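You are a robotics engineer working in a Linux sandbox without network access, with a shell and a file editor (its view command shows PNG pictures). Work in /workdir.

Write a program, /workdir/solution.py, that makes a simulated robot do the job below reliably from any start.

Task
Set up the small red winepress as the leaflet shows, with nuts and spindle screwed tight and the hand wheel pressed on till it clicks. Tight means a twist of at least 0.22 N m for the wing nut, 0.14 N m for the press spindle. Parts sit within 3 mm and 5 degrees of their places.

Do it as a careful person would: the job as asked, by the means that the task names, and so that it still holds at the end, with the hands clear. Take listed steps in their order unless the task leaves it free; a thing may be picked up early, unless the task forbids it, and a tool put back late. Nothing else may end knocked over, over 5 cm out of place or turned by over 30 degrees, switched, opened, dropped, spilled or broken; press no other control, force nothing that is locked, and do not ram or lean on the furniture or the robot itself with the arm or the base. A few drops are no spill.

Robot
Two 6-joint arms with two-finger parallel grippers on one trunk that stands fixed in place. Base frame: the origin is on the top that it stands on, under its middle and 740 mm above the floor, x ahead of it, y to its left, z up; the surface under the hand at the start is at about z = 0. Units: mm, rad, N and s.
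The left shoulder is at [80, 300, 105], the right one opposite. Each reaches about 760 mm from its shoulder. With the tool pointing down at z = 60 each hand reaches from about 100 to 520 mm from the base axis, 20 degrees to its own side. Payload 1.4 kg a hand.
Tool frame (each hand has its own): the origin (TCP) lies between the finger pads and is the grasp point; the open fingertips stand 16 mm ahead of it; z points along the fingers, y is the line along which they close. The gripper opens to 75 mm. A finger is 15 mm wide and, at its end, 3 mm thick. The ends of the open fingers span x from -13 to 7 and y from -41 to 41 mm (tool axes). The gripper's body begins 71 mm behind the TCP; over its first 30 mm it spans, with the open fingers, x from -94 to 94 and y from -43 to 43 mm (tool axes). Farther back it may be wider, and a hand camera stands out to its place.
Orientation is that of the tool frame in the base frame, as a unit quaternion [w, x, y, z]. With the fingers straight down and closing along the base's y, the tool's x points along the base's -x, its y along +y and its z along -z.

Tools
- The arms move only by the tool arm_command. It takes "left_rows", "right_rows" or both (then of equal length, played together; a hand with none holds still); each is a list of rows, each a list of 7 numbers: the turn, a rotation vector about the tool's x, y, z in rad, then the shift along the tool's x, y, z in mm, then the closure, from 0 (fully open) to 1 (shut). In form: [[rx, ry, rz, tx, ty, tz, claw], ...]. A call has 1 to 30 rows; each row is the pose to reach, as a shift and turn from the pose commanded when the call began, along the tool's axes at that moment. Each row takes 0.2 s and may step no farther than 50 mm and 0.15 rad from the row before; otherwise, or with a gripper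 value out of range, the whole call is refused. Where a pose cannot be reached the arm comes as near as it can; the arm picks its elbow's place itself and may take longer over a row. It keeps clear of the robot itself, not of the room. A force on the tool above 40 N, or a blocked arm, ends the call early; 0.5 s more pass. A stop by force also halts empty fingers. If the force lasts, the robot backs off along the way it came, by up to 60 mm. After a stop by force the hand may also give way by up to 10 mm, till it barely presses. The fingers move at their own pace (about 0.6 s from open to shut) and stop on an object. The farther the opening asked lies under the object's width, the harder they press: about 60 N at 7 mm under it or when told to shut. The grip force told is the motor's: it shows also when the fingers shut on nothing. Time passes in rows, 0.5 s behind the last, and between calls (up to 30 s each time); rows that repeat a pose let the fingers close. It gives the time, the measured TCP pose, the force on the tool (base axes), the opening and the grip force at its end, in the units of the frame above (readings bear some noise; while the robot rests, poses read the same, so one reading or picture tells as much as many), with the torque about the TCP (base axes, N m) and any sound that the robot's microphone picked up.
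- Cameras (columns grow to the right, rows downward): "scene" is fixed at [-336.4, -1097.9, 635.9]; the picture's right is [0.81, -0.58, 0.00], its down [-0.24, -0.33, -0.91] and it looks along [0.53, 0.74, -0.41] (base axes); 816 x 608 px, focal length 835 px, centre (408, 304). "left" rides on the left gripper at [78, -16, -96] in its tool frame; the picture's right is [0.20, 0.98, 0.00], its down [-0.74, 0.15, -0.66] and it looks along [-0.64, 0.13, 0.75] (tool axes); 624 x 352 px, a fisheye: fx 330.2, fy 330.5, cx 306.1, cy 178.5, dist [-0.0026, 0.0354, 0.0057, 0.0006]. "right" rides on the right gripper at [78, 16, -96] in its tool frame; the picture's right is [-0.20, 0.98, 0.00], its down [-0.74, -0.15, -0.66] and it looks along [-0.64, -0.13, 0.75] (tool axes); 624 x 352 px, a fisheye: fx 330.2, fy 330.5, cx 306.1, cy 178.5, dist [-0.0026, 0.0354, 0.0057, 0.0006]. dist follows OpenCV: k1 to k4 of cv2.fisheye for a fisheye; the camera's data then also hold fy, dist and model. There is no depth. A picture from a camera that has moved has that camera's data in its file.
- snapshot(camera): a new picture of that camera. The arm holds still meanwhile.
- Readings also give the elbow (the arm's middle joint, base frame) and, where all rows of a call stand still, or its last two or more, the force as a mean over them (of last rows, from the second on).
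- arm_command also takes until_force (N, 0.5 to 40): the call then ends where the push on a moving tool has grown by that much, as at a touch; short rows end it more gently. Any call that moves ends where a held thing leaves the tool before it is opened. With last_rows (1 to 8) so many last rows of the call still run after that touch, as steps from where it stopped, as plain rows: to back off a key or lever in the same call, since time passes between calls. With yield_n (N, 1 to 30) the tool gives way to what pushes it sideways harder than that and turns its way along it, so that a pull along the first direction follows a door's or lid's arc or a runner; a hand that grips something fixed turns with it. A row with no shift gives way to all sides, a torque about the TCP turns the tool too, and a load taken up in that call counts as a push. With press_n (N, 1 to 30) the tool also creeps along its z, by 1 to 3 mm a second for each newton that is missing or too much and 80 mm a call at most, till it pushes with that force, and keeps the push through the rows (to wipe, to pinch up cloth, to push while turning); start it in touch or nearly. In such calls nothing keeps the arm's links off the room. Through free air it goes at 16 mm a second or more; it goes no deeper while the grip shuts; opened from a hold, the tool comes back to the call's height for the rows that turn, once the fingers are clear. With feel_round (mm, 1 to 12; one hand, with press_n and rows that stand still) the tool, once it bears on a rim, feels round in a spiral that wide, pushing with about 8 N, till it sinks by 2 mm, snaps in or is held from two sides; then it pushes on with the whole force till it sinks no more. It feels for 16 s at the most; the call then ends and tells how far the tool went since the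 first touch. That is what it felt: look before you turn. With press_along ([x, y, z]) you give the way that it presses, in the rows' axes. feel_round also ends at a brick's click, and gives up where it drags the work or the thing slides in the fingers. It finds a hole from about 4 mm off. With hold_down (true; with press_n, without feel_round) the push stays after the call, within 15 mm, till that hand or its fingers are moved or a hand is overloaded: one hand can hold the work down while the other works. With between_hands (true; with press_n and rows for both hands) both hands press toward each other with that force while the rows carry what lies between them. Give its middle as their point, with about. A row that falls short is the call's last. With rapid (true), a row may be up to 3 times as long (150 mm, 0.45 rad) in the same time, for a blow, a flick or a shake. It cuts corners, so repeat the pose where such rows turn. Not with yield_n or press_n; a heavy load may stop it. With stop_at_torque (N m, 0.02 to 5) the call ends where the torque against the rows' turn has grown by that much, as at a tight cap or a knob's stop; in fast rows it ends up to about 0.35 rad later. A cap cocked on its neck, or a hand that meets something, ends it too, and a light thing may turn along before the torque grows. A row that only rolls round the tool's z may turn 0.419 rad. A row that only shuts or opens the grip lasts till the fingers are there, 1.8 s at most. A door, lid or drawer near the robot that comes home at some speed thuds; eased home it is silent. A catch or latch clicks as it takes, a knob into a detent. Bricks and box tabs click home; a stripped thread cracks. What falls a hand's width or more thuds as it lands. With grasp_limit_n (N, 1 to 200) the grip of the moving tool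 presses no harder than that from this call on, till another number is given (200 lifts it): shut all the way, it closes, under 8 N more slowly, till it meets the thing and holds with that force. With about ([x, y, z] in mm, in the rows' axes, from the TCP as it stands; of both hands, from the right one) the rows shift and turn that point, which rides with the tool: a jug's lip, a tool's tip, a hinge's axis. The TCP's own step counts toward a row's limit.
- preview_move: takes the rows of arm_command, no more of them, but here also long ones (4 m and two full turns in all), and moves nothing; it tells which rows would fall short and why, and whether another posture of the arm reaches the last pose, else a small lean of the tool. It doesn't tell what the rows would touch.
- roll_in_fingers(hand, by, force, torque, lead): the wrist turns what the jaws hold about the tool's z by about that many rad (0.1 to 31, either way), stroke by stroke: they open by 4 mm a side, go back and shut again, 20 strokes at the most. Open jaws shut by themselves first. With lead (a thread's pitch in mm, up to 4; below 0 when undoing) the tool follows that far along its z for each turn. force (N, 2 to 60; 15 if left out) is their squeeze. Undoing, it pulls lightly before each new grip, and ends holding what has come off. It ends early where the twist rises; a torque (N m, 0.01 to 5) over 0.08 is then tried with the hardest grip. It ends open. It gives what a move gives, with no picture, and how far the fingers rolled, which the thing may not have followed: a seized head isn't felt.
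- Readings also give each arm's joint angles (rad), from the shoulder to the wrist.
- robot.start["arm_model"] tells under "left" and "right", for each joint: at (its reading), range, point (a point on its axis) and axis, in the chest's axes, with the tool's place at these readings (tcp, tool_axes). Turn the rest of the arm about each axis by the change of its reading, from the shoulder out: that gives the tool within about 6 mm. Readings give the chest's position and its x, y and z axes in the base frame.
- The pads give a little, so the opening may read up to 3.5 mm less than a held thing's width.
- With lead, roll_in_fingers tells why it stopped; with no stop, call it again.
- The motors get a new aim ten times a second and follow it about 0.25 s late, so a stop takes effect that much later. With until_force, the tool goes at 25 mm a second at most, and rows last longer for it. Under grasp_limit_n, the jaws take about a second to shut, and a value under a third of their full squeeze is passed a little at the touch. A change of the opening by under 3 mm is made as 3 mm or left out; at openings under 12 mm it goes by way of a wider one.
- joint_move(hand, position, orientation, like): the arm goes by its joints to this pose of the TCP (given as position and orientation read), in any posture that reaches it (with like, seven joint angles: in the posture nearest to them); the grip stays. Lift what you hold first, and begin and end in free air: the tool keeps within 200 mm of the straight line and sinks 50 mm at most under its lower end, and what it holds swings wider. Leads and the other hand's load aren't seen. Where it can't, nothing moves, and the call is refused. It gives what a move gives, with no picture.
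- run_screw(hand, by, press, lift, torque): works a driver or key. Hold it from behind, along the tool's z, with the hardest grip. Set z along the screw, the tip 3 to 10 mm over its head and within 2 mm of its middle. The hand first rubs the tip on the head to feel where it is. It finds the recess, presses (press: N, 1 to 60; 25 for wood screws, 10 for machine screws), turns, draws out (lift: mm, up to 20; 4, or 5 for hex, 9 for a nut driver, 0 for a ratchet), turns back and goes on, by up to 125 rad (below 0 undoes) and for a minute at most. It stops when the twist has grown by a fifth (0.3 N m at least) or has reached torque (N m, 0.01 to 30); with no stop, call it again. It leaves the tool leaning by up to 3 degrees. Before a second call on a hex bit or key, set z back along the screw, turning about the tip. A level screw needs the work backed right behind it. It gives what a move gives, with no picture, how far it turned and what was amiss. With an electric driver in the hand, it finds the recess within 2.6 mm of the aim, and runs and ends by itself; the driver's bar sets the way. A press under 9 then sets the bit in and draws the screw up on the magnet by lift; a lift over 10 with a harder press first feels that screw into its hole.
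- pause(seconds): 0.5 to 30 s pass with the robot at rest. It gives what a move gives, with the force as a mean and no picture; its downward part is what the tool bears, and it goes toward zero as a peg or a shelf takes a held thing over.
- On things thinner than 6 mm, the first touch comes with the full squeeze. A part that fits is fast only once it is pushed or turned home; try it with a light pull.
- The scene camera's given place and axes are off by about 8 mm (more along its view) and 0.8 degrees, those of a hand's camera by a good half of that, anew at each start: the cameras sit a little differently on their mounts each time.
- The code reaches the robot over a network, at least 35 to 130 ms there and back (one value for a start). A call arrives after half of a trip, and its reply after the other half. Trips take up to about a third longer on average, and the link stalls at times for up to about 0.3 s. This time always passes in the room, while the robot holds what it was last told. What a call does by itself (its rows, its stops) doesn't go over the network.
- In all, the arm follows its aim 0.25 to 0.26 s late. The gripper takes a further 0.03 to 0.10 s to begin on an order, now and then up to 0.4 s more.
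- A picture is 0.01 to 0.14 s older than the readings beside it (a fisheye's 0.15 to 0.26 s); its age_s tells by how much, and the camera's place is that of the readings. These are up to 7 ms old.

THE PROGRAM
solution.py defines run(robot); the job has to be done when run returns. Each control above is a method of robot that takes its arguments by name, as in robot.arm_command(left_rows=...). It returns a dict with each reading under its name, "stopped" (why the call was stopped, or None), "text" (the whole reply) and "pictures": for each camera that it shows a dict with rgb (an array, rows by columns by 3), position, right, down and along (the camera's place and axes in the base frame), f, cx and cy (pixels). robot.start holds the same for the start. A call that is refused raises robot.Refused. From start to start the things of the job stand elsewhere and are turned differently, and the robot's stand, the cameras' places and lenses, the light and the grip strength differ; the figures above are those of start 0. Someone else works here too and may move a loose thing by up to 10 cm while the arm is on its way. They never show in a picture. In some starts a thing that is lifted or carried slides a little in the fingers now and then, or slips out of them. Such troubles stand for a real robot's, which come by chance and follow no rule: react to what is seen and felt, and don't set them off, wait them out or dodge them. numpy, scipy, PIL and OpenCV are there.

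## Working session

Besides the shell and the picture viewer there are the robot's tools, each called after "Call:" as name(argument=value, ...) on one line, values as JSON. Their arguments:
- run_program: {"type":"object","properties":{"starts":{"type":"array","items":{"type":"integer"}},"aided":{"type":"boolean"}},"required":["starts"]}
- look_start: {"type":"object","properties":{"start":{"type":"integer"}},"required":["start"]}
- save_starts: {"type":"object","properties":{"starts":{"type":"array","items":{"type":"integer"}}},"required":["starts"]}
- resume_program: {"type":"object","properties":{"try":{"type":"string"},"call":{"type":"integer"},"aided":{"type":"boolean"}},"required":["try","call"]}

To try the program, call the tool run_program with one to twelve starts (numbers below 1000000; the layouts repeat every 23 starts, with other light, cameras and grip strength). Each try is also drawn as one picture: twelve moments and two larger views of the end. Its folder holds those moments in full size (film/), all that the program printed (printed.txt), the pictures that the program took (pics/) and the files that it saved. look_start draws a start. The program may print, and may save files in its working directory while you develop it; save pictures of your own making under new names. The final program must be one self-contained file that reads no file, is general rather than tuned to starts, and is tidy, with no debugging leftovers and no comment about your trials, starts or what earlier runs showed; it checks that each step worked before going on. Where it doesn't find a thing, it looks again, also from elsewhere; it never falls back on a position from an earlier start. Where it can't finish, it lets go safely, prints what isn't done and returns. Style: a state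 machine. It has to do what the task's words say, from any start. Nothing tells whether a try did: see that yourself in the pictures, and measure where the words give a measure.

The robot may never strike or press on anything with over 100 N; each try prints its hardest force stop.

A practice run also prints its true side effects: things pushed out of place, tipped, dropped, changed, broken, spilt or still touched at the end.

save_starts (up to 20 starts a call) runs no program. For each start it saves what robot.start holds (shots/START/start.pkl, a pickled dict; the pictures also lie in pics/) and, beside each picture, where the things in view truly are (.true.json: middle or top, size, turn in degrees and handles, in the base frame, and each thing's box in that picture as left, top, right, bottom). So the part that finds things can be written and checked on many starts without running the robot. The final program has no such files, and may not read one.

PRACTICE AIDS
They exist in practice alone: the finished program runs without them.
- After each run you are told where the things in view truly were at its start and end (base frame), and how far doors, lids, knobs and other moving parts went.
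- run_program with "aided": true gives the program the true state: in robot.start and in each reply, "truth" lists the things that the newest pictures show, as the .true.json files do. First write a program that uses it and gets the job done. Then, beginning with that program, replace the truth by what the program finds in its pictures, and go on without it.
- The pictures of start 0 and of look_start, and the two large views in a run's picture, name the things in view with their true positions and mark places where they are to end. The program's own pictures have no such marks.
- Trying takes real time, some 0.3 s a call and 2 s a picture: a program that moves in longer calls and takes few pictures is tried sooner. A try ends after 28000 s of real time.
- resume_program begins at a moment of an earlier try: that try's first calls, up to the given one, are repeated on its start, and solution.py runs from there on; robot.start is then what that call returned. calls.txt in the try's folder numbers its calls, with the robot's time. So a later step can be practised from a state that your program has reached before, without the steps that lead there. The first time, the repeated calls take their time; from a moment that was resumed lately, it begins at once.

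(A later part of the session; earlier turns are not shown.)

```bash
cd /workdir; cat src/80_plans.py src/75_paths.py
```

```text
# ---------------------------------------------------------------------------
# Choosing arms, holds and postures
# ---------------------------------------------------------------------------

FINGER_EDGE = np.array([6.5, 0.0, 16.0])
FINGERTIP = np.array([0.0, 0.0, 14.0])
THUMB_OPENING = 31.0
CLICK_FORCES = np.arange(10.0, 51, 5)


def descent(*heights):
    return shift(z=np.array(heights, float))


class Plan:
    """Which arm takes which thing by which hold, and where to: a seat, or a spot on the table."""

    def __init__(self, cost, hand, thing, twin, hold):
        self.cost, self.hand, self.thing, self.twin, self.hold = cost, hand, thing, twin, hold
        self.spot = None


class Planner:
    def __init__(self, scene, hands):
        self.scene, self.hands = scene, hands
        self.random = np.random.default_rng(0)

    def strain(self, hand, poses, opening, thing=None, lenient=False):
        """How awkward each row of tool poses is; infinite where one is out of reach or the hand is in the table.

        Given the thing that is handled, the room round the whole arm counts too.
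        """
        balls = hand_balls(hand.arm.side, opening)
        lowest = (poses[..., 2, :3] @ balls[:, :3].T + poses[..., 2, 3:] - balls[:, 3]).min((-1, -2))
        q = hand.arm.tool.joints_for(poses)
        slack = joint_room(q).min(-1) + 0.03 * lenient
        reached = (slack > 0.03) & (lowest > -2 * lenient)
        cost = np.where(reached, 0.1 / slack.clip(0.03), np.inf)
        for tried in hand.tried:
            cost += 2 * np.exp(-(norm(q - tried).min(-1) / 0.3) ** 2)
        if thing and reached.any():
            room = hand.room(q[reached].reshape(-1, 6), opening, [thing], True) + 2 * lenient
            room = room.reshape(reached.sum(), -1).min(1)
            cost[reached] += np.where(room > 0.5, 6 / (room.clip(0) + 1), np.inf)
        return cost

    def holds(self, hand, thing, to_seat):
        """The holds in which the hand touches the part with its pads alone."""
        holds = [hold for hold in PARTS[thing.kind].holds if hold.fit_to_seat or not to_seat]
        for hold in holds:
            balls = hand_balls(hand.arm.side, hold.opening)
            if (thing.shape.distance(apply(hold.pose, balls[:, :3])) - balls[:, 3]).min() > 2:
                yield hold

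    def seatings(self, hand, thing, grasp, width, seat, lenient=False):
        """The strain of putting a part into a seat, for each of the turns in which it fits."""
        part = PARTS[thing.kind]
        poses = Berth(self.scene.one(part.base), seat, part.turns[:, None]).pose(part.course) @ grasp
        return self.strain(hand, poses, width + 8, thing, lenient)

    def berth_for_load(self, hand, seat):
        """The best way into the seat for what the hand holds; None if there is none."""
        thing = hand.arm.held
        part = PARTS[thing.kind]
        costs = self.seatings(hand, thing, inv(thing.local.value), hand.hold.width, seat, lenient=True)
        if np.isfinite(costs.min()):
            return Berth(self.scene.one(part.base), seat, part.turns[costs.argmin()])

    def pickings(self, hand, thing, poses, hold, roughly=False):
        """The strain of taking a part that lies at some poses, for each of its twins; `roughly` skips the room round it."""
        part = PARTS[thing.kind]
        grasps = poses[..., None, :, :] @ part.twins @ hold.pose
        pitch = np.arccos(-grasps[..., 2, 2].clip(-1, 1))
        usable = (np.abs(grasps[..., 2, 1]) < 0.4) & (pitch < (26 if hold.sink else 71) * DEG)
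        cost = np.full(usable.shape, np.inf)
        if usable.any():
            course = descent(0, part.lift) @ grasps[usable][:, None]
            cost[usable] = self.strain(hand, course, hold.opening, None if roughly else thing)
        return cost + 0.75 * pitch ** 2 + hold.cost

    def endings(self, thing, seat):
        """The arms and holds with which a part can be put into the seat, with their strain."""
        endings = [(hand, hold, self.seatings(hand, thing, hold.pose, hold.width, seat).min() + 0.75 * hold.pitch ** 2)
                   for hand in self.hands for hold in self.holds(hand, thing, True)]
        return [ending for ending in endings if np.isfinite(ending[2])]

    def hardest(self, thing, seats):
        """The index of the seat that is hardest to get at; it is filled while there is most room."""
        def ease(seat):
            return sum(np.exp(-strain - 2 * hold.pitch ** 2) for _, hold, strain in self.endings(thing, seat)
                       if hold.width == PARTS[thing.kind].holds[0].width)
        return int(np.argmin([ease(seat) for seat in seats])) if len(seats) > 2 else 0

    def best_pick(self, thing, pose, endings):
        plans = [Plan(np.inf, None, thing, None, None)]
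        for hand, hold, strain in endings:
            costs = self.pickings(hand, thing, pose, hold)
            plans.append(Plan(strain + costs.min(), hand, thing, PARTS[thing.kind].twins[costs.argmin()], hold))
        return min(plans, key=lambda plan: plan.cost)

    def clearance(self, thing, poses, enough):
        """The free space round a thing in each of some poses on the table."""
        skin = apply(poses, thing.shape.skin[::5])
        room = np.minimum(self.scene.distance(skin, enough, [thing]), STAND.distance(skin))
        return np.minimum(room, self.scene.bench.inset(skin) + 15).min(-1)

    def free_spots(self, thing):
        """For each way to lay a thing down: free poses on the table and how cramped they are."""
        for rest, _ in STEADY_RESTS[thing.kind]:
            middle = apply(rest, thing.shape.middle) * [1, 1, 0]
            x, y, yaw = self.random.uniform((130, -600, -np.pi), (560, 700, np.pi), (5000, 3)).T
            poses = shift(x, y) @ turn(2, yaw) @ shift(*-middle) @ rest
            bare = self.scene.bench.bare(apply(poses, thing.shape.skin[::5])).min(-1)
            room = self.clearance(thing, poses, 50)
            free = room > 20
            yield poses[free], (50 - room[free]) / 20 + 2 * (bare[free] < 8)

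    def spot_for_load(self, hand):
        """Where the hand can lay down what it holds."""
        thing = hand.arm.held
        for spots, cramped in self.free_spots(thing):
            spots = (spots[:, None] @ PARTS[thing.kind].twins[:2]).reshape(-1, 4, 4)
            poses = hand.tool_pose(descent(0, 20) @ spots[:, None])
            costs = np.repeat(cramped, 2) + self.strain(hand, poses, hand.hold.opening, lenient=True) + 10 * np.abs(poses[:, 0, 2, 1])
            costs += norm((poses[:, 0] - hand.arm.pose)[:, :2, 3]) / 300
            best = np.argsort(costs)[:80]
            costs = costs[best] + self.strain(hand, poses[best], hand.hold.opening, thing, lenient=True)
            if np.isfinite(costs.min(initial=np.inf)):
                return spots[best[costs.argmin()]]
        raise Trouble(f"there is no place to lay the {thing.kind} down")

    def first_legs(self, thing):
        """Some easy and some less easy ways to take a thing, wherever it is to go."""
        plans = [Plan(cost, hand, thing, twin, hold) for hand in self.hands for hold in self.holds(hand, thing, False)
                 for cost, twin in zip(self.pickings(hand, thing, thing.pose, hold), PARTS[thing.kind].twins)
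                 if np.isfinite(cost)]
        plans.sort(key=lambda plan: plan.cost)
        return [plans[k] for k in np.unique(np.geomspace(1, len(plans), 20).astype(int) - 1)] if plans else []

    def detour(self, thing, endings):
        """The best way to lay a thing down elsewhere, from where it can go to its seat, and the cost of both legs."""
        legs, best, least = self.first_legs(thing), None, np.inf
        for spots, cramped in self.free_spots(thing) if legs and endings else ():
            useful = sorted(endings, key=lambda ending: ending[2] + self.pickings(
                ending[0], thing, spots[:60], ending[1], roughly=True).min(initial=np.inf))[:14]
            courses = np.array([descent(0, 20) @ spots[:, None] @ leg.twin @ leg.hold.pose for leg in legs])
            there = np.array([leg.cost + self.strain(leg.hand, course, leg.hold.opening) for leg, course in zip(legs, courses)])
            there += 0.75 * np.arccos(-courses[:, :, 0, 2, 2].clip(-1, 1)) ** 2
            hopeful = np.argsort(there.min(0) + cramped)[:1200]
            onward = np.min([strain + self.pickings(hand, thing, spots[hopeful], hold, True).min(1)
                             for hand, hold, strain in useful], 0)
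            for k in hopeful[np.argsort((there.min(0) + cramped)[hopeful] + onward)[:30]]:
                onward = cramped[k] + self.best_pick(thing, spots[k], useful).cost
                for leg, course, cost in zip(legs, courses[:, k], there[:, k] + onward):
                    if cost < least:
                        cost += self.strain(leg.hand, course[None], leg.hold.opening, thing)[0]
                        if cost < least:
                            best, least, leg.spot = leg, cost, spots[k] @ leg.twin
            if best:
                break
        return best, least

    def plan(self, things, seat):
        """The next carry that takes one of the things to the seat or nearer to it; None if there is none."""
        endings = self.endings(things[0], seat)
        plan = min((self.best_pick(thing, thing.pose, endings) for thing in things), key=lambda plan: plan.cost)
        if plan.cost > 7:
            for thing in things:
                detour, cost = self.detour(thing, endings)
                if cost + 2 < plan.cost:
                    return detour
        return plan if np.isfinite(plan.cost) else None

    def hook(self, hand, thing, way):
        """The shut fingertips' poses just behind the nearest wall of a thing that is to go along `way`."""
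        azimuth, pitch, roll = lattice(span(20, 20), np.arange(5, 66, 10), span(105, 15)).T * DEG
        turned = turn(2, heading(-way) + azimuth) @ turn(1, np.pi - pitch) @ turn(2, roll) @ shift(z=-16)
        balls = hand_balls(hand.arm.side, 0)[:2 * len(FINGER_BALLS)]
        fingers = apply(turned, balls[:, :3])
        lifts = shift(z=2.5 - (fingers[..., 2] - balls[:, 3]).min(1))
        places = shift(*(thing.middle * [1, 1, 0] - span(thing.shape.radius + 30, 4)[:, None] * way).T)
        poses = places @ (lifts @ turned)[:, None]
        gaps = (thing.shape.distance(apply(inv(thing.pose) @ poses, balls[:, :3])) - balls[:, 3]).min(-1)
        behind = np.logical_or.accumulate(gaps < -1, 1) & (gaps > 4)
        return poses[np.arange(len(poses)), behind.argmax(1)][behind.any(1)], pitch[behind.any(1)]

    def drag(self, thing):
        """The hand, the hooking pose and the shift that draw a thing to where it is easier to take."""
        best, least = None, np.inf
        for hand, angle in itertools.product(self.hands, span(180, 20)[1:] * DEG):
            way = apply(turn(2, angle), unit((hand.arm.base - thing.middle) * [1, 1, 0]))
            shifts = np.arange(0, 131, 10)[:, None] * way
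            room = self.clearance(thing, shift(*shifts.T) @ thing.pose, 30)
            reach = norm((thing.middle + shifts - hand.arm.base)[:, :2])
            free = np.minimum.accumulate(room) > min(2, room[0] - 1)
            gain = np.where(free, room / 12 - np.abs(reach - 400) / 40, -np.inf)
            if gain[3:].max() > gain[0]:
                pull = shifts[3 + gain[3:].argmax()]
                poses, pitch = self.hook(hand, thing, way)
                course = np.array([shift(z=25), np.eye(4), shift(*pull / 2), shift(*pull)]) @ poses[:, None]
                costs = self.strain(hand, course, 0, thing) + 3 * pitch ** 2 - gain[3:].max()
                if costs.min(initial=np.inf) < least:
                    best, least = (hand, poses[costs.argmin()], pull), costs.min()
        return best

    def window(self, thing):
        """The hand, its grips and the range of bearings that give the longest strokes on a screwed part."""
        thread, axis = THREADS[thing.kind], shift(*thing.pose[:3, 3])
        best, most = None, 0
        for hand, pitch in itertools.product(self.hands, np.arange(20, 66, 5) * DEG):
            bearings = heading(thing.middle - hand.arm.base) + span(175, 5) * DEG
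            grips = np.array([turn(2, (90 - pinch.azimuth) * DEG) @ Hold(pinch, pitch).pose for pinch in thread.pinches])
            poses = axis @ turn(2, bearings)[:, None] @ grips
            gearing = np.abs(np.gradient(hand.arm.tool.joints_for(poses), bearings, axis=0)).max((1, 2))
            free = (self.strain(hand, poses, thread.opening, thing) < 2.5) & (gearing < 2.2)
            for run in np.split(np.arange(len(free)), np.flatnonzero(np.diff(free)) + 1):
                score = min(len(run), 27) - 4 * pitch
                if free[run[0]] and score > most:
                    best, most = (hand, grips, bearings[run[0]], bearings[run[-1]]), score
        if not best:
            raise Trouble(f"no hand can turn the {thing.kind}")
        return best

    def thumb(self, wheel):
        """The hand and the pose, relative to the wheel's web, in which two fingertips can press hardest."""
        azimuth, pitch = lattice(span(180, 10)[1:], np.arange(15, 61, 5)).T * DEG
        turned = turn(2, azimuth) @ turn(1, np.pi - pitch) @ shift(*-FINGER_EDGE)
        web, options = apply(wheel.pose, WEB_TOP * UP), []
        for hand in self.hands:
            poses = shift(*web) @ descent(14, -4) @ turned[:, None]
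            q = hand.arm.tool.joints_for(shift(*web) @ turned)
            bend = give(hand.arm.tool.frames(q), FINGER_EDGE)
            force = (CLICK_FORCES * (joint_room(q[:, None] + CLICK_FORCES[:, None] * bend[:, None]) > 0.01)).max(1)
            costs = self.strain(hand, poses, THUMB_OPENING, wheel) - force / 4 + 100 * norm(bend)
            options.append((costs.min(), hand, turned[costs.argmin()]))
        cost, hand, pose = min(options, key=lambda option: option[0])
        if not np.isfinite(cost):
            raise Trouble("no hand can press on the wheel")
        return hand, pose
# ---------------------------------------------------------------------------
# Paths that keep clear of the table, the things and the robot itself
# ---------------------------------------------------------------------------

WIDE = 28.0
HIGH = np.array([0, -0.35, 1.25, 1.3, 0, 0])
SMALL_SHIFTS = shift(*(9 * unit(lattice((-1, 0, 1), (-1, 0, 1), (0, 1))[np.arange(18) != 8] * 1.0)).T)
SMALL_TURNS = np.concatenate([shift(z=3) @ turn(axis, [-0.08, 0.08]) for axis in range(3)])


def hand_balls(side, opening):
    finger = FINGER_BALLS + [0, opening / 2, 0, 0]
    return np.r_[finger, finger * [1, -1, 1, 1], HAND_BALLS, [CAMERA_BALL * [1, side, 1, 1]]]


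def joint_line(a, b):
    return np.linspace(a, b, int(np.abs((b - a) * [2, 2, 2, 1, 1, 0.6]).max() / 0.08) + 2)[1:]


class Pilot:
    """Moves one arm through the scene."""

    def __init__(self, scene, arm):
        self.scene, self.arm = scene, arm
        self.other = next(other for other in scene.arms if other is not arm)
        self.random = np.random.default_rng(0)

    def room(self, q, opening, but=(), grasping=False):
        """The least free space round the arm, and what it carries, in each posture.

        A thing that is being searched for may stand anywhere, so the height over the table counts less then.
        """
        arm, scene = self.arm, self.scene
        hand = hand_balls(arm.side, opening)
        if arm.held and not grasping:
            hand = np.r_[hand, np.c_[apply(arm.held.local.value, arm.held.shape.skin), np.zeros(150)]]
        frames = arm.tool.frames(q)
        groups = [(6, hand), (3, LINK_BALLS[3]), (2, LINK_BALLS[2]), (1, LINK_BALLS[1])]
        points = np.concatenate([apply(frames[link], balls[:, :3]) for link, balls in groups], 1)
        radii = np.concatenate([balls[:, 3] for _, balls in groups])
        above = points[..., 2] - radii
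        if grasping:
            above[:, radii < 1] *= 6
        above = np.minimum(above - scene.bench.height(points), above / (5 if scene.searching else 1))
        free = np.minimum(above, scene.distance(points, 80, (*but, arm.held)) - radii)
        coarse = np.flatnonzero((radii[:-3] > 5) | (np.arange(len(radii) - 3) % 5 == 0))
        robot = STAND.distance(points[:, coarse])
        robot[:, :-5] = np.minimum(robot[:, :-5], UPPER_ARM.distance(apply(inv(frames[1]), points[:, coarse[:-5]])))
        if not grasping:
            robot = np.minimum(robot, self.room_from_other(points[:, coarse]))
        return np.minimum(free.min(1), (robot - radii[coarse]).min(1)).clip(None, WIDE)

    def room_from_other(self, points):
        frames = self.other.tool.frames(self.other.q)
        groups = [*LINK_BALLS.items(), (6, np.array([(0, 0, -20, 60), (-44, 0, -90, 75), (70, 0, -100, 40)]))]
        centres = np.concatenate([apply(frames[link], balls[:, :3]) for link, balls in groups])
        return (norm(points[..., None, :] - centres) - np.concatenate([balls[:, 3] for _, balls in groups])).min(-1)

    def way_out(self, q):
        """Small steps that lead from a posture up and away into wide free space."""
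        tool, opening = self.arm.tool, self.arm.opening
        path, room = [q], self.room(q[None], opening)[0]
        while room < WIDE and len(path) < 25:
            pose = tool.pose_at(path[-1])
            moves = np.r_[SMALL_SHIFTS, about(pose[:3, 3], SMALL_TURNS)]
            options = within_limits(tool.joints_for(moves @ pose), 0.03)
            rooms = self.room(options, opening)
            rises = tool.pose_at(options)[:, 2, 3] - pose[2, 3]
            best = np.argmax(rooms + 0.25 * rises - 3 * norm(options - path[-1]))
            path.append(options[best])
            room = rooms[best]

    def bridge(self, start, goal):
        """The shortest free path over random raised postures; legs are checked as they are needed."""
        opening = self.arm.opening
        needed = min(WIDE - 6, self.room(np.array([start, goal]), opening).min() - 2)
        for scatter in (0.1, 0.25, 0.4):
            nodes = start + self.random.uniform(-0.1, 1.1, (80, 1)) * (goal - start)
            nodes[:, 1:4] += self.random.uniform(0, 1.1, (80, 1)) * (HIGH - nodes)[:, 1:4]
            nodes = within_limits(nodes + self.random.normal(0, scatter, nodes.shape), 0.05)
            nodes = np.r_[[start, goal], nodes[self.room(nodes, opening) >= WIDE]]
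            lengths = norm((nodes[:, None] - nodes) * [2, 2, 2, 1, 1, 0.6]) + 0.2
            free = set()
            for _ in range(80):
                _, before = dijkstra(lengths, indices=1, return_predecessors=True)
                stops = [0]
                while before[stops[-1]] >= 0:
                    stops.append(before[stops[-1]])
                legs = list(zip(stops, stops[1:]))
                for i, j in [leg for leg in legs if leg not in free]:
                    if self.room(joint_line(nodes[i], nodes[j]), opening).min() < needed:
                        lengths[i, j] = lengths[j, i] = 0
                        break
                    free.add((i, j))
                else:
                    if legs:
                        return np.concatenate([joint_line(nodes[i], nodes[j]) for i, j in legs])
                    break
        raise Trouble(f"the {self.arm.hand} arm finds no free path")

    def run(self, path, free=True):
        self.arm.follow(path, np.clip(1.3 * self.room(path, self.arm.opening), 8, 36), free)

    def withdraw(self):
        path = self.way_out(self.arm.q)
        if len(path) > 1:
            self.run(path[1:], False)

    def travel(self, goal):
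        """Goes to a posture, by the shortest way if that is no tighter than its ends."""
        arm = self.arm
        goal = within_limits(goal, 0.02)
        if self.room(arm.q[None], arm.opening)[0] < 4:
            self.withdraw()
        path = joint_line(arm.q, goal)
        rooms = self.room(np.r_[[arm.q], path], arm.opening)
        if rooms.min() < min(rooms[0], rooms[-1]) - 1 or (rooms < WIDE - 6).sum() > 5:
            out, back = self.way_out(arm.q), self.way_out(goal)[::-1]
            path = np.r_[out[1:], self.bridge(out[-1], back[0]), back[1:]]
        self.run(path)

    def viewpoint(self, point, distance, pitch, unlike=()):
        """A free posture whose camera sees a point from about `pitch` above, unlike the given directions."""
        arm = self.arm
        azimuth, down, roll, extra = lattice(span(180, 20)[1:], pitch + span(15, 15), span(180, 20)[1:], (0, 60, 140)).T
        sights = shift(*point) @ turn(2, azimuth * DEG) @ turn(1, (90 + down) * DEG) @ shift(z=-distance - extra)
        q = arm.tool.joints_for(sights @ turn(2, roll * DEG) @ turn(0, -0.27) @ inv(arm.eye.local.value))
        cost = 0.3 * norm(q - arm.q) + np.abs(down - pitch) / 30 + extra / 50
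        for direction in unlike:
            cost += 3 * np.abs(sights[:, :3, 2] @ direction) ** 2
        order = [k for k in np.argsort(cost) if joint_room(q[k]) > 0.08]
        for chosen in np.array_split(np.array(order[:300], int), 10) if len(order) >= 10 else ():
            lines = np.linspace(sights[chosen, :3, 3], point + 45 * -sights[chosen, :3, 2], 14, axis=1)
            clear = np.minimum(self.scene.distance(lines, 10, [self.other.held]), self.room_from_other(lines) + 35)
            good = chosen[(clear.min(1) > 3) & (self.room(q[chosen], arm.opening) > WIDE - 6)]
            if len(good):
                return q[good[0]]

    def park(self):
        if np.abs(self.arm.q - mirrored(PARK, self.arm.side)).max() > 0.1:
            self.travel(mirrored(PARK, self.arm.side))
```

```bash
cd /workdir; cat src/60_arm.py src/30_belief.py
```

```text
# ---------------------------------------------------------------------------
# Driving a soft arm with friction
# ---------------------------------------------------------------------------

FULL_OPENING = 75.0
STIFFNESS = np.array([80.0, 80.0, 80.0, 10.0, 10.0, 10.0]) * 1000
SLACK = np.array([0.12, 0.12, 0.15, 0.2, 0.2, 0.2]) * DEG
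READING_NOISE = np.full(6, 0.03 * DEG)
MOUNTS = {1: motion([78, -16, -96, -0.599, -0.488, 1.304]), -1: motion([78, 16, -96, -0.516, -0.633, 1.690])}
SWINGS = lattice([1], *[(-1, 1)] * 5) * [1.0, 1.5, 1.5, 1.5, 1.5, 1.2] * DEG
USUAL_LEAD = np.r_[0.22, 0.3, 0.3, 0.4, 0.4, 0.3, 0, 0.1, 0.07, 0.1, 0.1, 0.1, np.zeros(12)] * DEG
LEAD_SPREAD = np.repeat([0.12, 0.04, 0.15, 0.06], 6) * DEG
ORIGIN = np.zeros(3)


class Trouble(Exception):
    """Something didn't go as it should; the state machine decides what follows."""


def paced(path, speeds):
    """Rows along a joint path, at about the given mm a row for each leg, eased at both ends."""
    poses = forward(path, 0)
    steps = six_vector(inv(poses[:-1]) @ poses[1:])
    lengths = np.max([norm(steps[:, :3]), 330 * norm(steps[:, 3:]), 240 * np.abs(np.diff(path, axis=0)).max(1)], 0)
    times = np.r_[0, np.cumsum(lengths / speeds + 1e-6)]
    rows = int(times[-1]) + 4
    rates = np.minimum(1, np.minimum(np.arange(1, rows + 1) / 2, np.arange(rows, 0, -1) ** 1.5 / 8))
    at = times[-1] * np.cumsum(rates) / rates.sum()
    return np.stack([np.interp(at, times, joint) for joint in path.T], 1)


def within_limits(q, margin):
    """The nearest posture that the joints allow. Where the elbow can't stretch enough, its neighbours make up for it."""
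    lack = np.maximum(0, JOINT_LOW[2] + margin - q[..., 2:3])
    return np.clip(q + lack * [0, -0.49, 1, -0.51, 0, 0], JOINT_LOW + margin, JOINT_HIGH - margin)


def give(frames, point):
    """How far each joint's aim has to lie beyond the joint for a point of the tool to press down with 1 N."""
    return -jacobian(frames, apply(frames[-1], point))[..., 2] / STIFFNESS


class Friction:
    """Learns how far each joint's aim has to lead the joint: friction, sag and the load's weight."""

    def __init__(self):
        self.belief = Belief()
        self.model = self.belief.add(USUAL_LEAD, LEAD_SPREAD)
        self.weight, self.load_at = self.belief.add(np.zeros(1), [0.0]), ORIGIN

    def terms(self, q, direction):
        load = gravity_torque(q)
        factors = np.stack([direction, direction * np.abs(load), np.ones_like(q), load], -2)
        lift = -give(links(q, 0), self.load_at)
        return np.concatenate([factors[..., k, None, :] * np.eye(6) for k in range(4)] + [lift[..., None]], -1)

    def lead(self, q, direction):
        return self.terms(q, direction + 0 * q) @ np.r_[self.model.value, self.weight.value]

    def learn(self, q, direction, lead, spread):
        weight = np.diag(np.ones(6) / spread ** 2)
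        surprise = np.clip(lead - self.lead(q, direction), -5 * spread, 5 * spread)
        self.belief.loosen(self.model, np.repeat([0.01, 0, 0.04, 0], 6) * DEG)
        self.belief.update([[(self.terms(q, direction), weight, weight @ surprise)]])

    def forget(self):
        self.belief.reset(self.model, USUAL_LEAD, LEAD_SPREAD)

    def expect_load(self, weight, point=ORIGIN):
        self.belief.reset(self.weight, np.array([weight]), [0.2 * weight])
        self.load_at = point


class Arm:
    def __init__(self, robot, belief, hand):
        self.robot, self.belief, self.hand = robot, belief, hand
        self.side = 1 if hand == "left" else -1
        base = Frame(belief, None, belief.add(np.eye(4), [8, 8, 8, 0.03, 0.03, 0.03]))
        flex, flex_spread = np.array([[0, 0.7, 0.95, 7, 13, 13], [0.1, 0.4, 0.4, 2, 3, 4]]) / 1000
        errors = belief.add(np.r_[np.zeros(6), flex], np.r_[np.full(6, 0.035), flex_spread])
        self.tool = Tool(base, self.side, errors, belief.add(np.zeros(6), SLACK), self.joints(robot.start))
        self.eye = Frame(belief, self.tool, belief.add(MOUNTS[self.side], [3, 3, 5, 0.006, 0.006, 0.006]))
        self.friction, self.wood = Friction(), np.zeros(3)
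        self.reply, self.held, self.claw, self.clicked = robot.start, None, 0.0, False
        self.forget_aim()

    q = property(lambda self: self.tool.q)
    pose = property(lambda self: self.tool.pose)
    opening = property(lambda self: self.reply[self.hand + "_opening"])
    twist = property(lambda self: self.reply[self.hand + "_ft_torque"][2])
    base = property(lambda self: np.array([60.0, 300.0 * self.side, 0.0]))

    def joints(self, reply):
        q = np.array(reply[self.hand + "_joint angles"], float)[[0, 1, 3, 4, 5, 6]]
        return (q - [0, 0, 0, 0, np.pi / 2, 0]) * [-self.side, 1, 1, 1, -self.side, -self.side]

    def read(self, reply):
        q = self.joints(reply)
        self.belief.fade(self.tool.slack, np.exp(-norm(q - self.q) / 1.5), SLACK)
        self.belief.loosen(self.tool.slack, READING_NOISE)
        self.reply, self.tool.q = reply, q
        self.clicked |= any(sound in str(reply.get("heard")) for sound in ("click", "snap"))

    def forget_aim(self):
        """Rows count from the commanded pose; after a stop that is only known roughly."""
        self.aim, self.aim_known, self.direction = self.q, False, np.zeros(6)

    def fix_aim(self):
        """In free air, a joint move makes the commanded pose known again."""
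        if self.aim_known:
            return
        aim = within_limits(self.aim, 0.02)
        pose = forward(aim, self.side)
        x, y, z, w = Rotation.from_matrix(pose[:3, :3]).as_quat().tolist()
        try:
            self.read(self.robot.joint_move(hand=self.hand, position=pose[:3, 3].tolist(), orientation=[w, x, y, z]))
            self.aim, self.aim_known = aim, True
        except self.robot.Refused:
            pass

    def send(self, aims, **options):
        """Plays joint aims as rows, split where a step or a call would be too long."""
        aims = np.r_[[self.aim], within_limits(aims, 0.005)]
        poses = forward(aims, self.side)
        steps = six_vector(inv(poses[:-1]) @ poses[1:])
        parts = np.maximum(norm(steps[:, :3]) / 46, norm(steps[:, 3:]) / 0.14).astype(int) + 1
        aims = np.concatenate([np.linspace(a, b, n + 1)[1:] for a, b, n in zip(aims, aims[1:], parts)])
        for chunk in np.array_split(aims, -(-len(aims) // 30)):
            steps = six_vector(inv(forward(self.aim, self.side)) @ forward(chunk, self.side))
            rows = np.c_[steps[:, 3:], steps[:, :3], np.full(len(steps), self.claw)].tolist()
            try:
                reply = self.robot.arm_command(**{self.hand + "_rows": rows}, **options)
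            except self.robot.Refused as refusal:
                raise Trouble(f"a move of the {self.hand} arm was refused: {refusal}")
            self.read(reply)
            self.aim = chunk[-1]
            if reply["stopped"] or any("out of reach" in key for key in reply):
                self.forget_aim()
                raise Trouble(f"the {self.hand} arm stopped short: {reply['stopped'] or 'out of reach'}")

    def lead_for(self, rows):
        """The aims that take the joints along the rows against their friction."""
        directions, last = [], self.q
        for q in rows:
            self.direction = np.clip(self.direction + (q - last) / (0.08 * DEG), -1, 1)
            directions.append(self.direction)
            last = q
        return rows + self.friction.lead(rows, np.array(directions))

    def bear(self, rows, point, forces, swings=0.0):
        """Follows rows while a point of the tool presses down with the given forces.

        Meanwhile all joints swing to and fro, which keeps them from sticking and rocks the tool about that point.
        """
        frames = self.tool.frames(rows[-1])
        swing = SWINGS[norm(SWINGS @ jacobian(frames, apply(frames[-1], point))[:, :3]).argmin()]
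        beats = swings * (-1) ** (np.arange(len(rows)) // 2)
        self.direction = np.zeros(6)
        bends = forces[:, None] * give(self.tool.frames(rows), point)
        self.send(rows + self.friction.lead(rows, self.direction) + bends + np.outer(beats, swing))

    def arrive(self, q, leeway, spread):
        """Learns from the lag at the end of a move in free air, unless the tool is more than `leeway` off."""
        if norm((self.tool.pose_at(within_limits(q, 0.01)) - self.pose)[:3, 3]) > leeway + 9 * (not self.aim_known):
            self.friction.forget()
            raise Trouble(f"the {self.hand} arm is held back")
        self.friction.learn(self.q, self.direction, self.aim - self.q, spread)

    def settle(self, q, point, swing):
        """In free air, a swing that dies down leaves the joints nearer to their aims than a plain move does."""
        self.bear(np.tile(q, (18, 1)), point, np.zeros(18), np.r_[np.linspace(swing, 0.2, 17), 0])
        self.arrive(q, 10, 0.17 * DEG)

    def follow(self, path, speed=32, free=True):
        """Runs along a joint path, through free air or in touch with something."""
        rows = paced(np.r_[[self.q], path], speed)
        self.send(self.lead_for(np.r_[rows, rows[-1:]]))
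        if free:
            self.arrive(rows[-1], 17, np.where(np.abs(self.direction) > 0.99, 0.25, 0.7) * DEG)

    def straight(self, pose, start=None):
        """The joint path on which the tool goes straight to a pose."""
        return self.tool.joints_for(between(self.pose if start is None else start, pose, np.linspace(0, 1, 13)[1:]))

    def relax(self):
        """Takes the strain off the joints, so that the tool stays where it is and pushes nothing."""
        self.direction = np.zeros(6)
        self.send(np.linspace(self.aim, self.q + self.friction.lead(self.q, self.direction), 3)[1:])

    def grip(self, opening, force=200):
        self.claw = float(np.clip(1 - opening / FULL_OPENING, 0, 1))
        self.send(np.tile(self.aim, (2, 1)), grasp_limit_n=force)

    def still_picture(self):
        """A picture that keeps its camera's place when the arm moves on."""
        return self.snapshot(types.SimpleNamespace(pose=self.eye.pose, local=self.eye.local))

    def snapshot(self, eye=None):
        data = self.robot.snapshot(camera=self.hand)["pictures"][self.hand]
        return Picture(data, eye or self.eye, self.opening, self.wood)
# ---------------------------------------------------------------------------
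# What is known about the arms and the things: one Gaussian over a tree of frames
# ---------------------------------------------------------------------------

class Unknown:
    """A pose or a list of numbers that the belief estimates."""

    def __init__(self, value, at):
        self.value, self.at = value, at


class Belief:
    def __init__(self):
        self.unknowns = []
        self.cov = np.zeros((0, 0))

    def add(self, value, spread):
        size = len(self.cov)
        self.unknowns.append(Unknown(value, slice(size, size + len(spread))))
        self.cov = np.pad(self.cov, (0, len(spread)))
        self.reset(self.unknowns[-1], value, spread)
        return self.unknowns[-1]

    def drop_after(self, count):
        del self.unknowns[count:]
        size = self.unknowns[-1].at.stop
        self.cov = self.cov[:size, :size]

    def reset(self, unknown, value, spread):
        unknown.value = value
        self.cov[unknown.at] = self.cov[:, unknown.at] = 0
        self.loosen(unknown, spread)

    def loosen(self, unknown, spread):
        """Adds doubt: standard deviations, or a matrix whose columns are independent errors."""
        root = np.diag(spread) if np.ndim(spread) == 1 else spread
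        self.cov[unknown.at, unknown.at] += root @ root.T

    def fade(self, unknown, kept, spread):
        """Lets a list of numbers drift back toward zero with the given spread."""
        unknown.value = unknown.value * kept
        self.cov[unknown.at] *= kept
        self.cov[:, unknown.at] *= kept
        self.loosen(unknown, np.sqrt(1 - kept ** 2) * spread)

    def save(self):
        return [unknown.value for unknown in self.unknowns], self.cov.copy()

    def restore(self, saved):
        for unknown, value in zip(self.unknowns, saved[0]):
            unknown.value = value
        self.cov = saved[1].copy()

    def update(self, rounds):
        """Iterated Kalman update. Each round lists (Jacobian, information, gradient) terms."""
        before, size = self.save()[0], len(self.cov)
        change, cov = np.zeros(size), self.cov
        for terms in rounds:
            information, gradient = np.zeros((size, size)), np.zeros(size)
            for G, H, g in terms:
                used = np.flatnonzero(G.any(0))
                information[np.ix_(used, used)] += G[:, used].T @ H @ G[:, used]
                gradient += g @ G
            cov = np.linalg.solve(np.eye(size) + self.cov @ information, self.cov)
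            change = cov @ (gradient + information @ change)
            for unknown, value in zip(self.unknowns, before):
                step = change[unknown.at]
                unknown.value = value + step if value.ndim == 1 else value @ motion(step)
        self.cov = (cov + cov.T) / 2


class Frame:
    """A frame whose pose in its parent frame is estimated."""

    def __init__(self, belief, parent, local):
        self.belief, self.parent, self.local = belief, parent, local

    @property
    def pose(self):
        return self.parent.pose @ self.local.value if self.parent else self.local.value

    def jacobian(self):
        """How the frame moves in the world with each number of the belief."""
        G = self.parent.jacobian() if self.parent else np.zeros((6, len(self.belief.cov)))
        G[:, self.local.at] += adjoint(self.pose)
        return G

    def relative(self, other):
        """This frame as the other sees it, and the Jacobian of that in its own axes."""
        pose = self.pose
        return inv(other.pose) @ pose, adjoint(inv(pose)) @ (self.jacobian() - other.jacobian())


class Tool(Frame):
    """The true tool frame: joint readings plus their offsets, flex under gravity and slack."""

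    def __init__(self, base, side, errors, slack, q):
        super().__init__(base.belief, base, None)
        self.side, self.errors, self.slack, self.q = side, errors, slack, q

    def joint_error(self, q):
        offset, flex = self.errors.value.reshape(2, 6)
        return offset + flex * gravity_torque(q) + self.slack.value

    def frames(self, q):
        return self.parent.pose @ np.array(links(q + self.joint_error(q), self.side))

    def pose_at(self, q):
        return self.parent.pose @ forward(q + self.joint_error(q), self.side)

    def joints_for(self, pose):
        """The joint readings at which the tool truly has this pose."""
        true = inverse(inv(self.parent.pose) @ pose, self.side)
        return true - self.joint_error(true - self.joint_error(true))

    @property
    def pose(self):
        return self.pose_at(self.q)

    def jacobian(self):
        columns = jacobian(self.frames(self.q), np.zeros(3)).T
        G = self.parent.jacobian()
        G[:, self.errors.at] = np.c_[columns, columns * gravity_torque(self.q)]
        G[:, self.slack.at] = columns
        return G


class Thing(Frame):
    """A part, lying on the table, seated on another part or held by a tool."""

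    def __init__(self, belief, kind):
        super().__init__(belief, None, belief.add(np.eye(4), np.zeros(6)))
        self.kind, self.shape = kind, SHAPES[kind]
        self.found = self.seated = False
        self.missed_at = []

    @property
    def known(self):
        return self.found and getattr(self.parent, "known", True)

    @property
    def root(self):
        """The thing at the bottom of the pile that this one is in."""
        return self.parent.root if isinstance(self.parent, Thing) else self

    @property
    def middle(self):
        return apply(self.pose, self.shape.middle)

    def errors(self, spread, frame):
        """Errors along and about a frame's axes (else the world's, through the middle) in the thing's own."""
        return adjoint(inv(self.pose) @ (shift(*self.middle) if frame is None else frame)) * spread

    def put(self, pose, spread, parent=None, frame=None):
        self.parent, self.found = parent, True
        self.local.value = inv(parent.pose) @ pose if parent else pose
        self.belief.reset(self.local, self.local.value, self.errors(spread, frame))

    def loosen(self, spread, frame=None):
        self.belief.loosen(self.local, self.errors(spread, frame))
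```

```bash
cd /workdir; cat dev/job.py dev/ed.py dev/rp.py dev/z13.py dev/sum.py dev/final.py; cat dev/dbg.py | head -80
```

```text
# dev tail: logs, checkpoints, resume
import glob, traceback, json
CFG = json.load(open(os.environ.get('CFG', '/workdir/dev/cfg.json'))); json.dump(CFG, open('cfg.json', 'w'))
def _wrap(cls, name, after):
    f = getattr(cls, name)
    def g(s, *a, **k):
        r = f(s, *a, **k); after(s, r, *a, **k); return r
    setattr(cls, name, g)
def _rel(b, t): return fmt(inv(b.frame) @ t.pose @ inv(b.turned))
def _F(arm): return np.array(arm.reply[arm.hand + '_force'])
_wrap(Hand, 'line_up', lambda s, r, b, p: log('  lined', _rel(b, s.arm.held), 'want', fmt(p[:6]), 'F', _F(s.arm)))
_wrap(Hand, 'guide', lambda s, r, b, a, k: log('  guided', _rel(b, s.arm.held), 'want', fmt(k[-1][:6]), 'F', _F(s.arm), 'open', s.arm.opening))
_wrap(Hand, 'try_seat', lambda s, r, b, aim: log('  try_seat', r, aim[:2]))
_wrap(Hand, 'take', lambda s, r, t, tw, h: log('  took', r, s.arm.hand, 'open', s.arm.opening, 'w', h.width, 'pitch', round(h.pitch / DEG), 'grip', s.arm.reply[s.arm.hand + '_grip_force']))
_wrap(Hand, 'let_go', lambda s, r, p: log('  let go'))
def _turned(s, r, angles, **k):
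    log(f'   turn rows {len(angles)} got {(s.held_at-s.bearing)/DEG:.0f} twist {s.arm.twist:.2f} open {s.arm.opening:.1f} z {s.thing.pose[2,3]:.1f}', 'F', _F(s.arm), 'drift', (s.arm.pose - s.screwed(s.held_at - s.bearing) @ s.held[0])[:3, 3])
_wrap(Screwing, 'turn_through', _turned)
_wrap(Screwing, 'take_hold', lambda s, r: log(f'  stroke {s.strokes} grip {s.grip} at {(s.held_at-s.low)/DEG:.0f} open {s.arm.opening:.1f} twist {s.arm.twist:.2f}', truth(s.thing.kind, s.thing.middle)))
_read = Arm.read
KEYS = set()
def _read2(s, r):
    _read(s, r)
    new = set(r) - KEYS; KEYS.update(r)
    odd = [k for k in r if not k.startswith(('left_', 'right_', 'chest', 'left joints', 'right joints')) and k not in ('t', 'text', 'stopped', 'pictures', 'truth', 'stops so far')]
    if odd: log('   reply', {k: r[k] for k in odd})
Arm.read = _read2
def _now(job): return max(a.reply['t'] for a in job.scene.arms)
import builtins
def print(*a, **k):
    if 'file' in k: return builtins.print(*a, **k)
    builtins.print(f'[{REC.n}]', *[str(x)[:900] for x in a]); log('PRINT', *a)
def dev_run(job, state):
    t0 = time.time()
    while state is not State.DONE:
        if state is State.CHOOSE or state is State.CLICK or (state is State.GRIP_THREAD and job.screwing is None):
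            os.makedirs('ck', exist_ok=True); save((job, state, REC.n, REC.last), f'ck/{REC.n:04d}.pkl')
            if job.kind in CFG.get('stop_after', []) and not job.todo[job.kind]: state = State.FINISH
        if state not in (State.GRIP_THREAD, State.RUN_DOWN):
            log(state.name, job.kind, f't {_now(job):.0f} real {time.time()-t0:.0f} cpu {time.process_time():.0f}')
        was = state
        state = job.step(state)
        if was is State.CHOOSE and state is State.FETCH:
            p = job.plan; log(f' plan {job.kind} {p.hand.arm.hand} cost {p.cost:.1f} w {p.hold.width} pitch {p.hold.pitch/DEG:.0f} spot {p.spot is not None} seat', fmt(job.seat))
        if was is State.CHECK and job.thing and job.berth:
            log('  sits', _rel(job.berth, job.thing), truth(job.kind, job.thing.middle))
        if job.setbacks > CFG.get('patience', 99) and state is not State.DONE and was is not State.FINISH: state = State.FINISH
    print('left', [k for k, v in job.todo.items() if v])
    print(f'calls {REC.n} t {_now(job):.0f} real {time.time()-t0:.0f} cpu {time.process_time():.0f}')
def _mark(r): return (r.get('t'), str(r.get('left_joint angles')), str(r.get('right_joint angles')))
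_put = Recorder.put
def _put2(s, name, k, r):
    _put(s, name, k, r)
    if isinstance(r, dict): s.last = _mark(r)
Recorder.put = _put2
def run(robot):
    robot = Recorder(robot)
    try:
        if robot.start.get('t', 1) > 0.5:
            job, state, robot.n, _ = restore('/workdir/runs/' + CFG['resume'][str(START)], robot)
            for a in job.scene.arms: a.robot = robot
        else: job, state = Job(robot), State.SURVEY
        dev_run(job, state)
    except Exception:
        print('CRASH', traceback.format_exc()[-500:])
# drops on purpose, to practise the recovery
DROPS = [tuple(d) for d in CFG.get('drops', {}).get(str(START), [])]; COUNT = {}
_insert = Hand.insert
def _insert2(s, berth):
    arm = s.arm; kind = arm.held.kind; COUNT[kind] = COUNT.get(kind, 0) + 1
    d = [d for d in DROPS if d[0] == kind and d[1] == COUNT[kind]]
    if not d: return _insert(s, berth)
    robot = arm.robot
    class Dropper:
        Refused = robot.Refused
        def __getattr__(_, n): return getattr(robot, n)
        def arm_command(_, **k):
            rows = k[arm.hand + '_rows']
            if len(rows) < 14: return robot.arm_command(**k)
            rows = rows[:min(d[0][2], len(rows) - 6) + 2]
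            for r in rows[-3:]: r[6] = 0.0
            arm.robot = robot; arm.read(robot.arm_command(**{arm.hand + '_rows': rows})); arm.forget_aim(); arm.grip(0)
            raise Trouble('dropped on purpose')
    arm.robot = Dropper()
    try: _insert(s, berth)
    finally: arm.robot = robot
Hand.insert = _insert2
_locate = Scene.locate
def _locate2(s, thing, top, rests, least):
    _locate(s, thing, top, rests, least)
    if len(rests) > 1 or thing.missed_at: log(' locate', thing.kind, thing.found, thing.middle, 'z axis', thing.pose[:3, 2], truth(thing.kind, thing.middle))
Scene.locate = _locate2
def sub(f,a,b,n=1):
    f='/workdir/src/'+[x for x in __import__('os').listdir('/workdir/src') if x.startswith(str(f))][0]
    s=open(f).read(); assert s.count(a)>=1,(f,a); open(f,'w').write(s.replace(a,b,n))
def block(f,start,end,new):
    f='/workdir/src/'+[x for x in __import__('os').listdir('/workdir/src') if x.startswith(str(f))][0]
    s=open(f).read(); i=s.index(start); j=s.index(end,i+1) if end else len(s); open(f,'w').write(s[:i]+new+s[j:])
# generic replay: exec'd by a script that defines patches in PATCH(); args SRC RUN ck stop
import sys,os
src=sys.argv[1]
exec(open('/workdir/dev/load.py').read().replace('/workdir/src/',src+'/'))
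run,n,stop=sys.argv[2],int(sys.argv[3]),int(sys.argv[4])
R=Replay(run,stop)
for _ in range(n): next(R.it);R.n+=1
job,state,_,_=restore(f'/workdir/runs/{run}/ck/{n:04d}.pkl',R)
for a in job.scene.arms: a.robot=R
sc=job.scene
def go():
    global state
    try:
        while state is not State.DONE: state=job.step(state)
    except Replay.End as e: print('end',e)
exec(open('/workdir/dev/rp.py').read())
_run=Pilot.run
def run_(s,path,free=True):
    if s.arm.held:
        print(R.n,'rooms',s.room(np.r_[[s.arm.q],path],s.arm.opening).round())
        print((s.arm.tool.pose_at(path)@s.arm.held.local.value)[:8,:3,3].round())
        print([ (t.pose[:3,3].round().tolist(),t.known) for t in sc.all('stave')])
    _run(s,path,free)
Pilot.run=run_
go()
import sys,re
for run in sys.argv[1:]:
    print('==',run); cur=''
    for l in open(f'/workdir/runs/{run}/dev.txt'):
        n=l.split(']')[0][1:]; l=l.split('] ',1)[1].rstrip()
        if l.startswith(' plan'):
            if cur: print(cur)
            w=l.split(); cur=f'[{n}] {w[1]} {w[2][0]} c{w[4]} w{w[6]} p{w[8]}'+(' SPOT' if w[10]=='True' else '')+(f' a{w[-1][:-3]}' if w[1]=='stave' else '')+' '
        elif 'try_seat' in l: cur+='+' if 'True' in l else '-'
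        elif 'sits' in l: cur+=' sits '+l.split('sits ')[1].split(')')[0]+')'
        elif 'TROUBLE' in l or 'PRINT' in l: cur+=f' !![{n}]'+l[6:70]+' '
        elif l.startswith(('SEARCH','DRAG','SET_DOWN','TIGHTEN','CLICK')): cur+=' '+l.split()[0]
    print(cur)
"""true final offsets (press frame) of the parts"""
import sys; sys.path.insert(0,'/workdir/dev')
from truths import *
for run in sys.argv[1:]:
    L=load(run); last={}
    for n,k,r in L:
        if isinstance(r,dict) and r.get('truth'):
            by={}
            for t in r['truth']: by.setdefault(t['name'].split()[-1],[]).append(t)
            for kk,v in by.items():
                if len(v)>=len(last.get(kk,[])) or kk!='nut': last[kk]=v
    st=np.array([t['centre'][:2] for t in last['stave']]); nuts=np.array([t['centre'] for t in last['nut']])
    if (nuts[:,2]>185).all() and len(nuts)==2:
        c=nuts[:,:2].mean(0); d=nuts[0,:2]-nuts[1,:2]; d*=np.sign(d[1]); yaw=np.arctan2(-d[0],d[1])
    else: c=np.array(last['ring'][0]['centre'][:2]); yaw=0
    R=np.array([[np.cos(yaw),-np.sin(yaw)],[np.sin(yaw),np.cos(yaw)]])
    out=f'{run} axis {c} yaw {np.degrees(yaw):.1f}: '
    for kk in 'beaker ring parcel hoop plunger yoke spindle wheel'.split():
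        if kk in last:
            t=last[kk][0]; o=(np.array(t['centre'][:2])-c)@R-([-90,-90] if kk=='beaker' else 0)
            out+=f"{kk} {o[0]:.1f},{o[1]:.1f},z{t['centre'][2]:.0f}"+(f",t{t['tilt']}" if t['tilt'] else '')+' | '
    print(out)
# dev helpers: overlays of every examined picture, checkpoints
def _crop(im, cx, cy, w, h, z, lab='', gain=1.0):
    M = np.float32([[z, 0, -(cx - w / 2) * z + (z - 1) / 2], [0, z, -(cy - h / 2) * z + (z - 1) / 2]])
    o = cv2.warpAffine(im, M, (int(w * z), int(h * z)), flags=cv2.INTER_CUBIC)
    return np.ascontiguousarray((255 * (o / 255.) ** (1 / gain)).astype(np.uint8)[..., ::-1])
LOGF = None
def log(*a):
    global LOGF
    LOGF = LOGF or open('dev.txt', 'w')
    print(f'[{REC.n}]', *a, file=LOGF, flush=True)
def fmt(T):
    v = six_vector(T) if np.ndim(T) == 2 else T
    return '(' + ' '.join(f'{x:.1f}' for x in v[:3]) + ' | ' + ' '.join(f'{x/DEG:.1f}' for x in v[3:]) + ')'
_snap = Arm.snapshot
def _snapshot(s, eye=None):
    global LAST
    LAST = _snap(s, eye); return LAST
Arm.snapshot = _snapshot
def overlay(sc, pic, name):
    im = _crop(pic.rgb, 312, 176, 624, 352, 2, gain=1.25)
    for sg in sc.sightings([pic], sc.parts(), 2):
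        if sg.edges.count:
            for u, v in (sg.edges.uv + .5) * 2 - .5: cv2.rectangle(im, (int(u), int(v)), (int(u) + 1, int(v) + 1), (0, 255, 0), -1)
    cv2.putText(im, f'{REC.n} {name}', (330, 60), 0, .8, (0, 255, 255), 2); os.makedirs('ov', exist_ok=True)
    cv2.imwrite(f'ov/{REC.n:04d}.jpg', im, [cv2.IMWRITE_JPEG_QUALITY, 90])
_exam = Scene.examine
def _examine(s, arm, thing, *a, **k):
    l0, t0 = thing.local.value, arm.pose; r = _exam(s, arm, thing, *a, **k)
    log(f' examine {thing.kind} sup {r:.2f} moved', fmt(inv(l0) @ thing.local.value), 'tool', fmt(inv(t0) @ arm.pose)); overlay(s, LAST, thing.kind); return r
Scene.examine = _examine
def truth(kind, near):
    for r in reversed(REC.truths):
        L = [t for t in r if kind in t['name'].split()[-1]]
        if L:
            t = min(L, key=lambda t: norm(np.array(t['centre']) - near)); return t['centre'], t['yaw'], t['tilt']
START = int(os.getcwd().split('start')[-1].split('_')[0])
```

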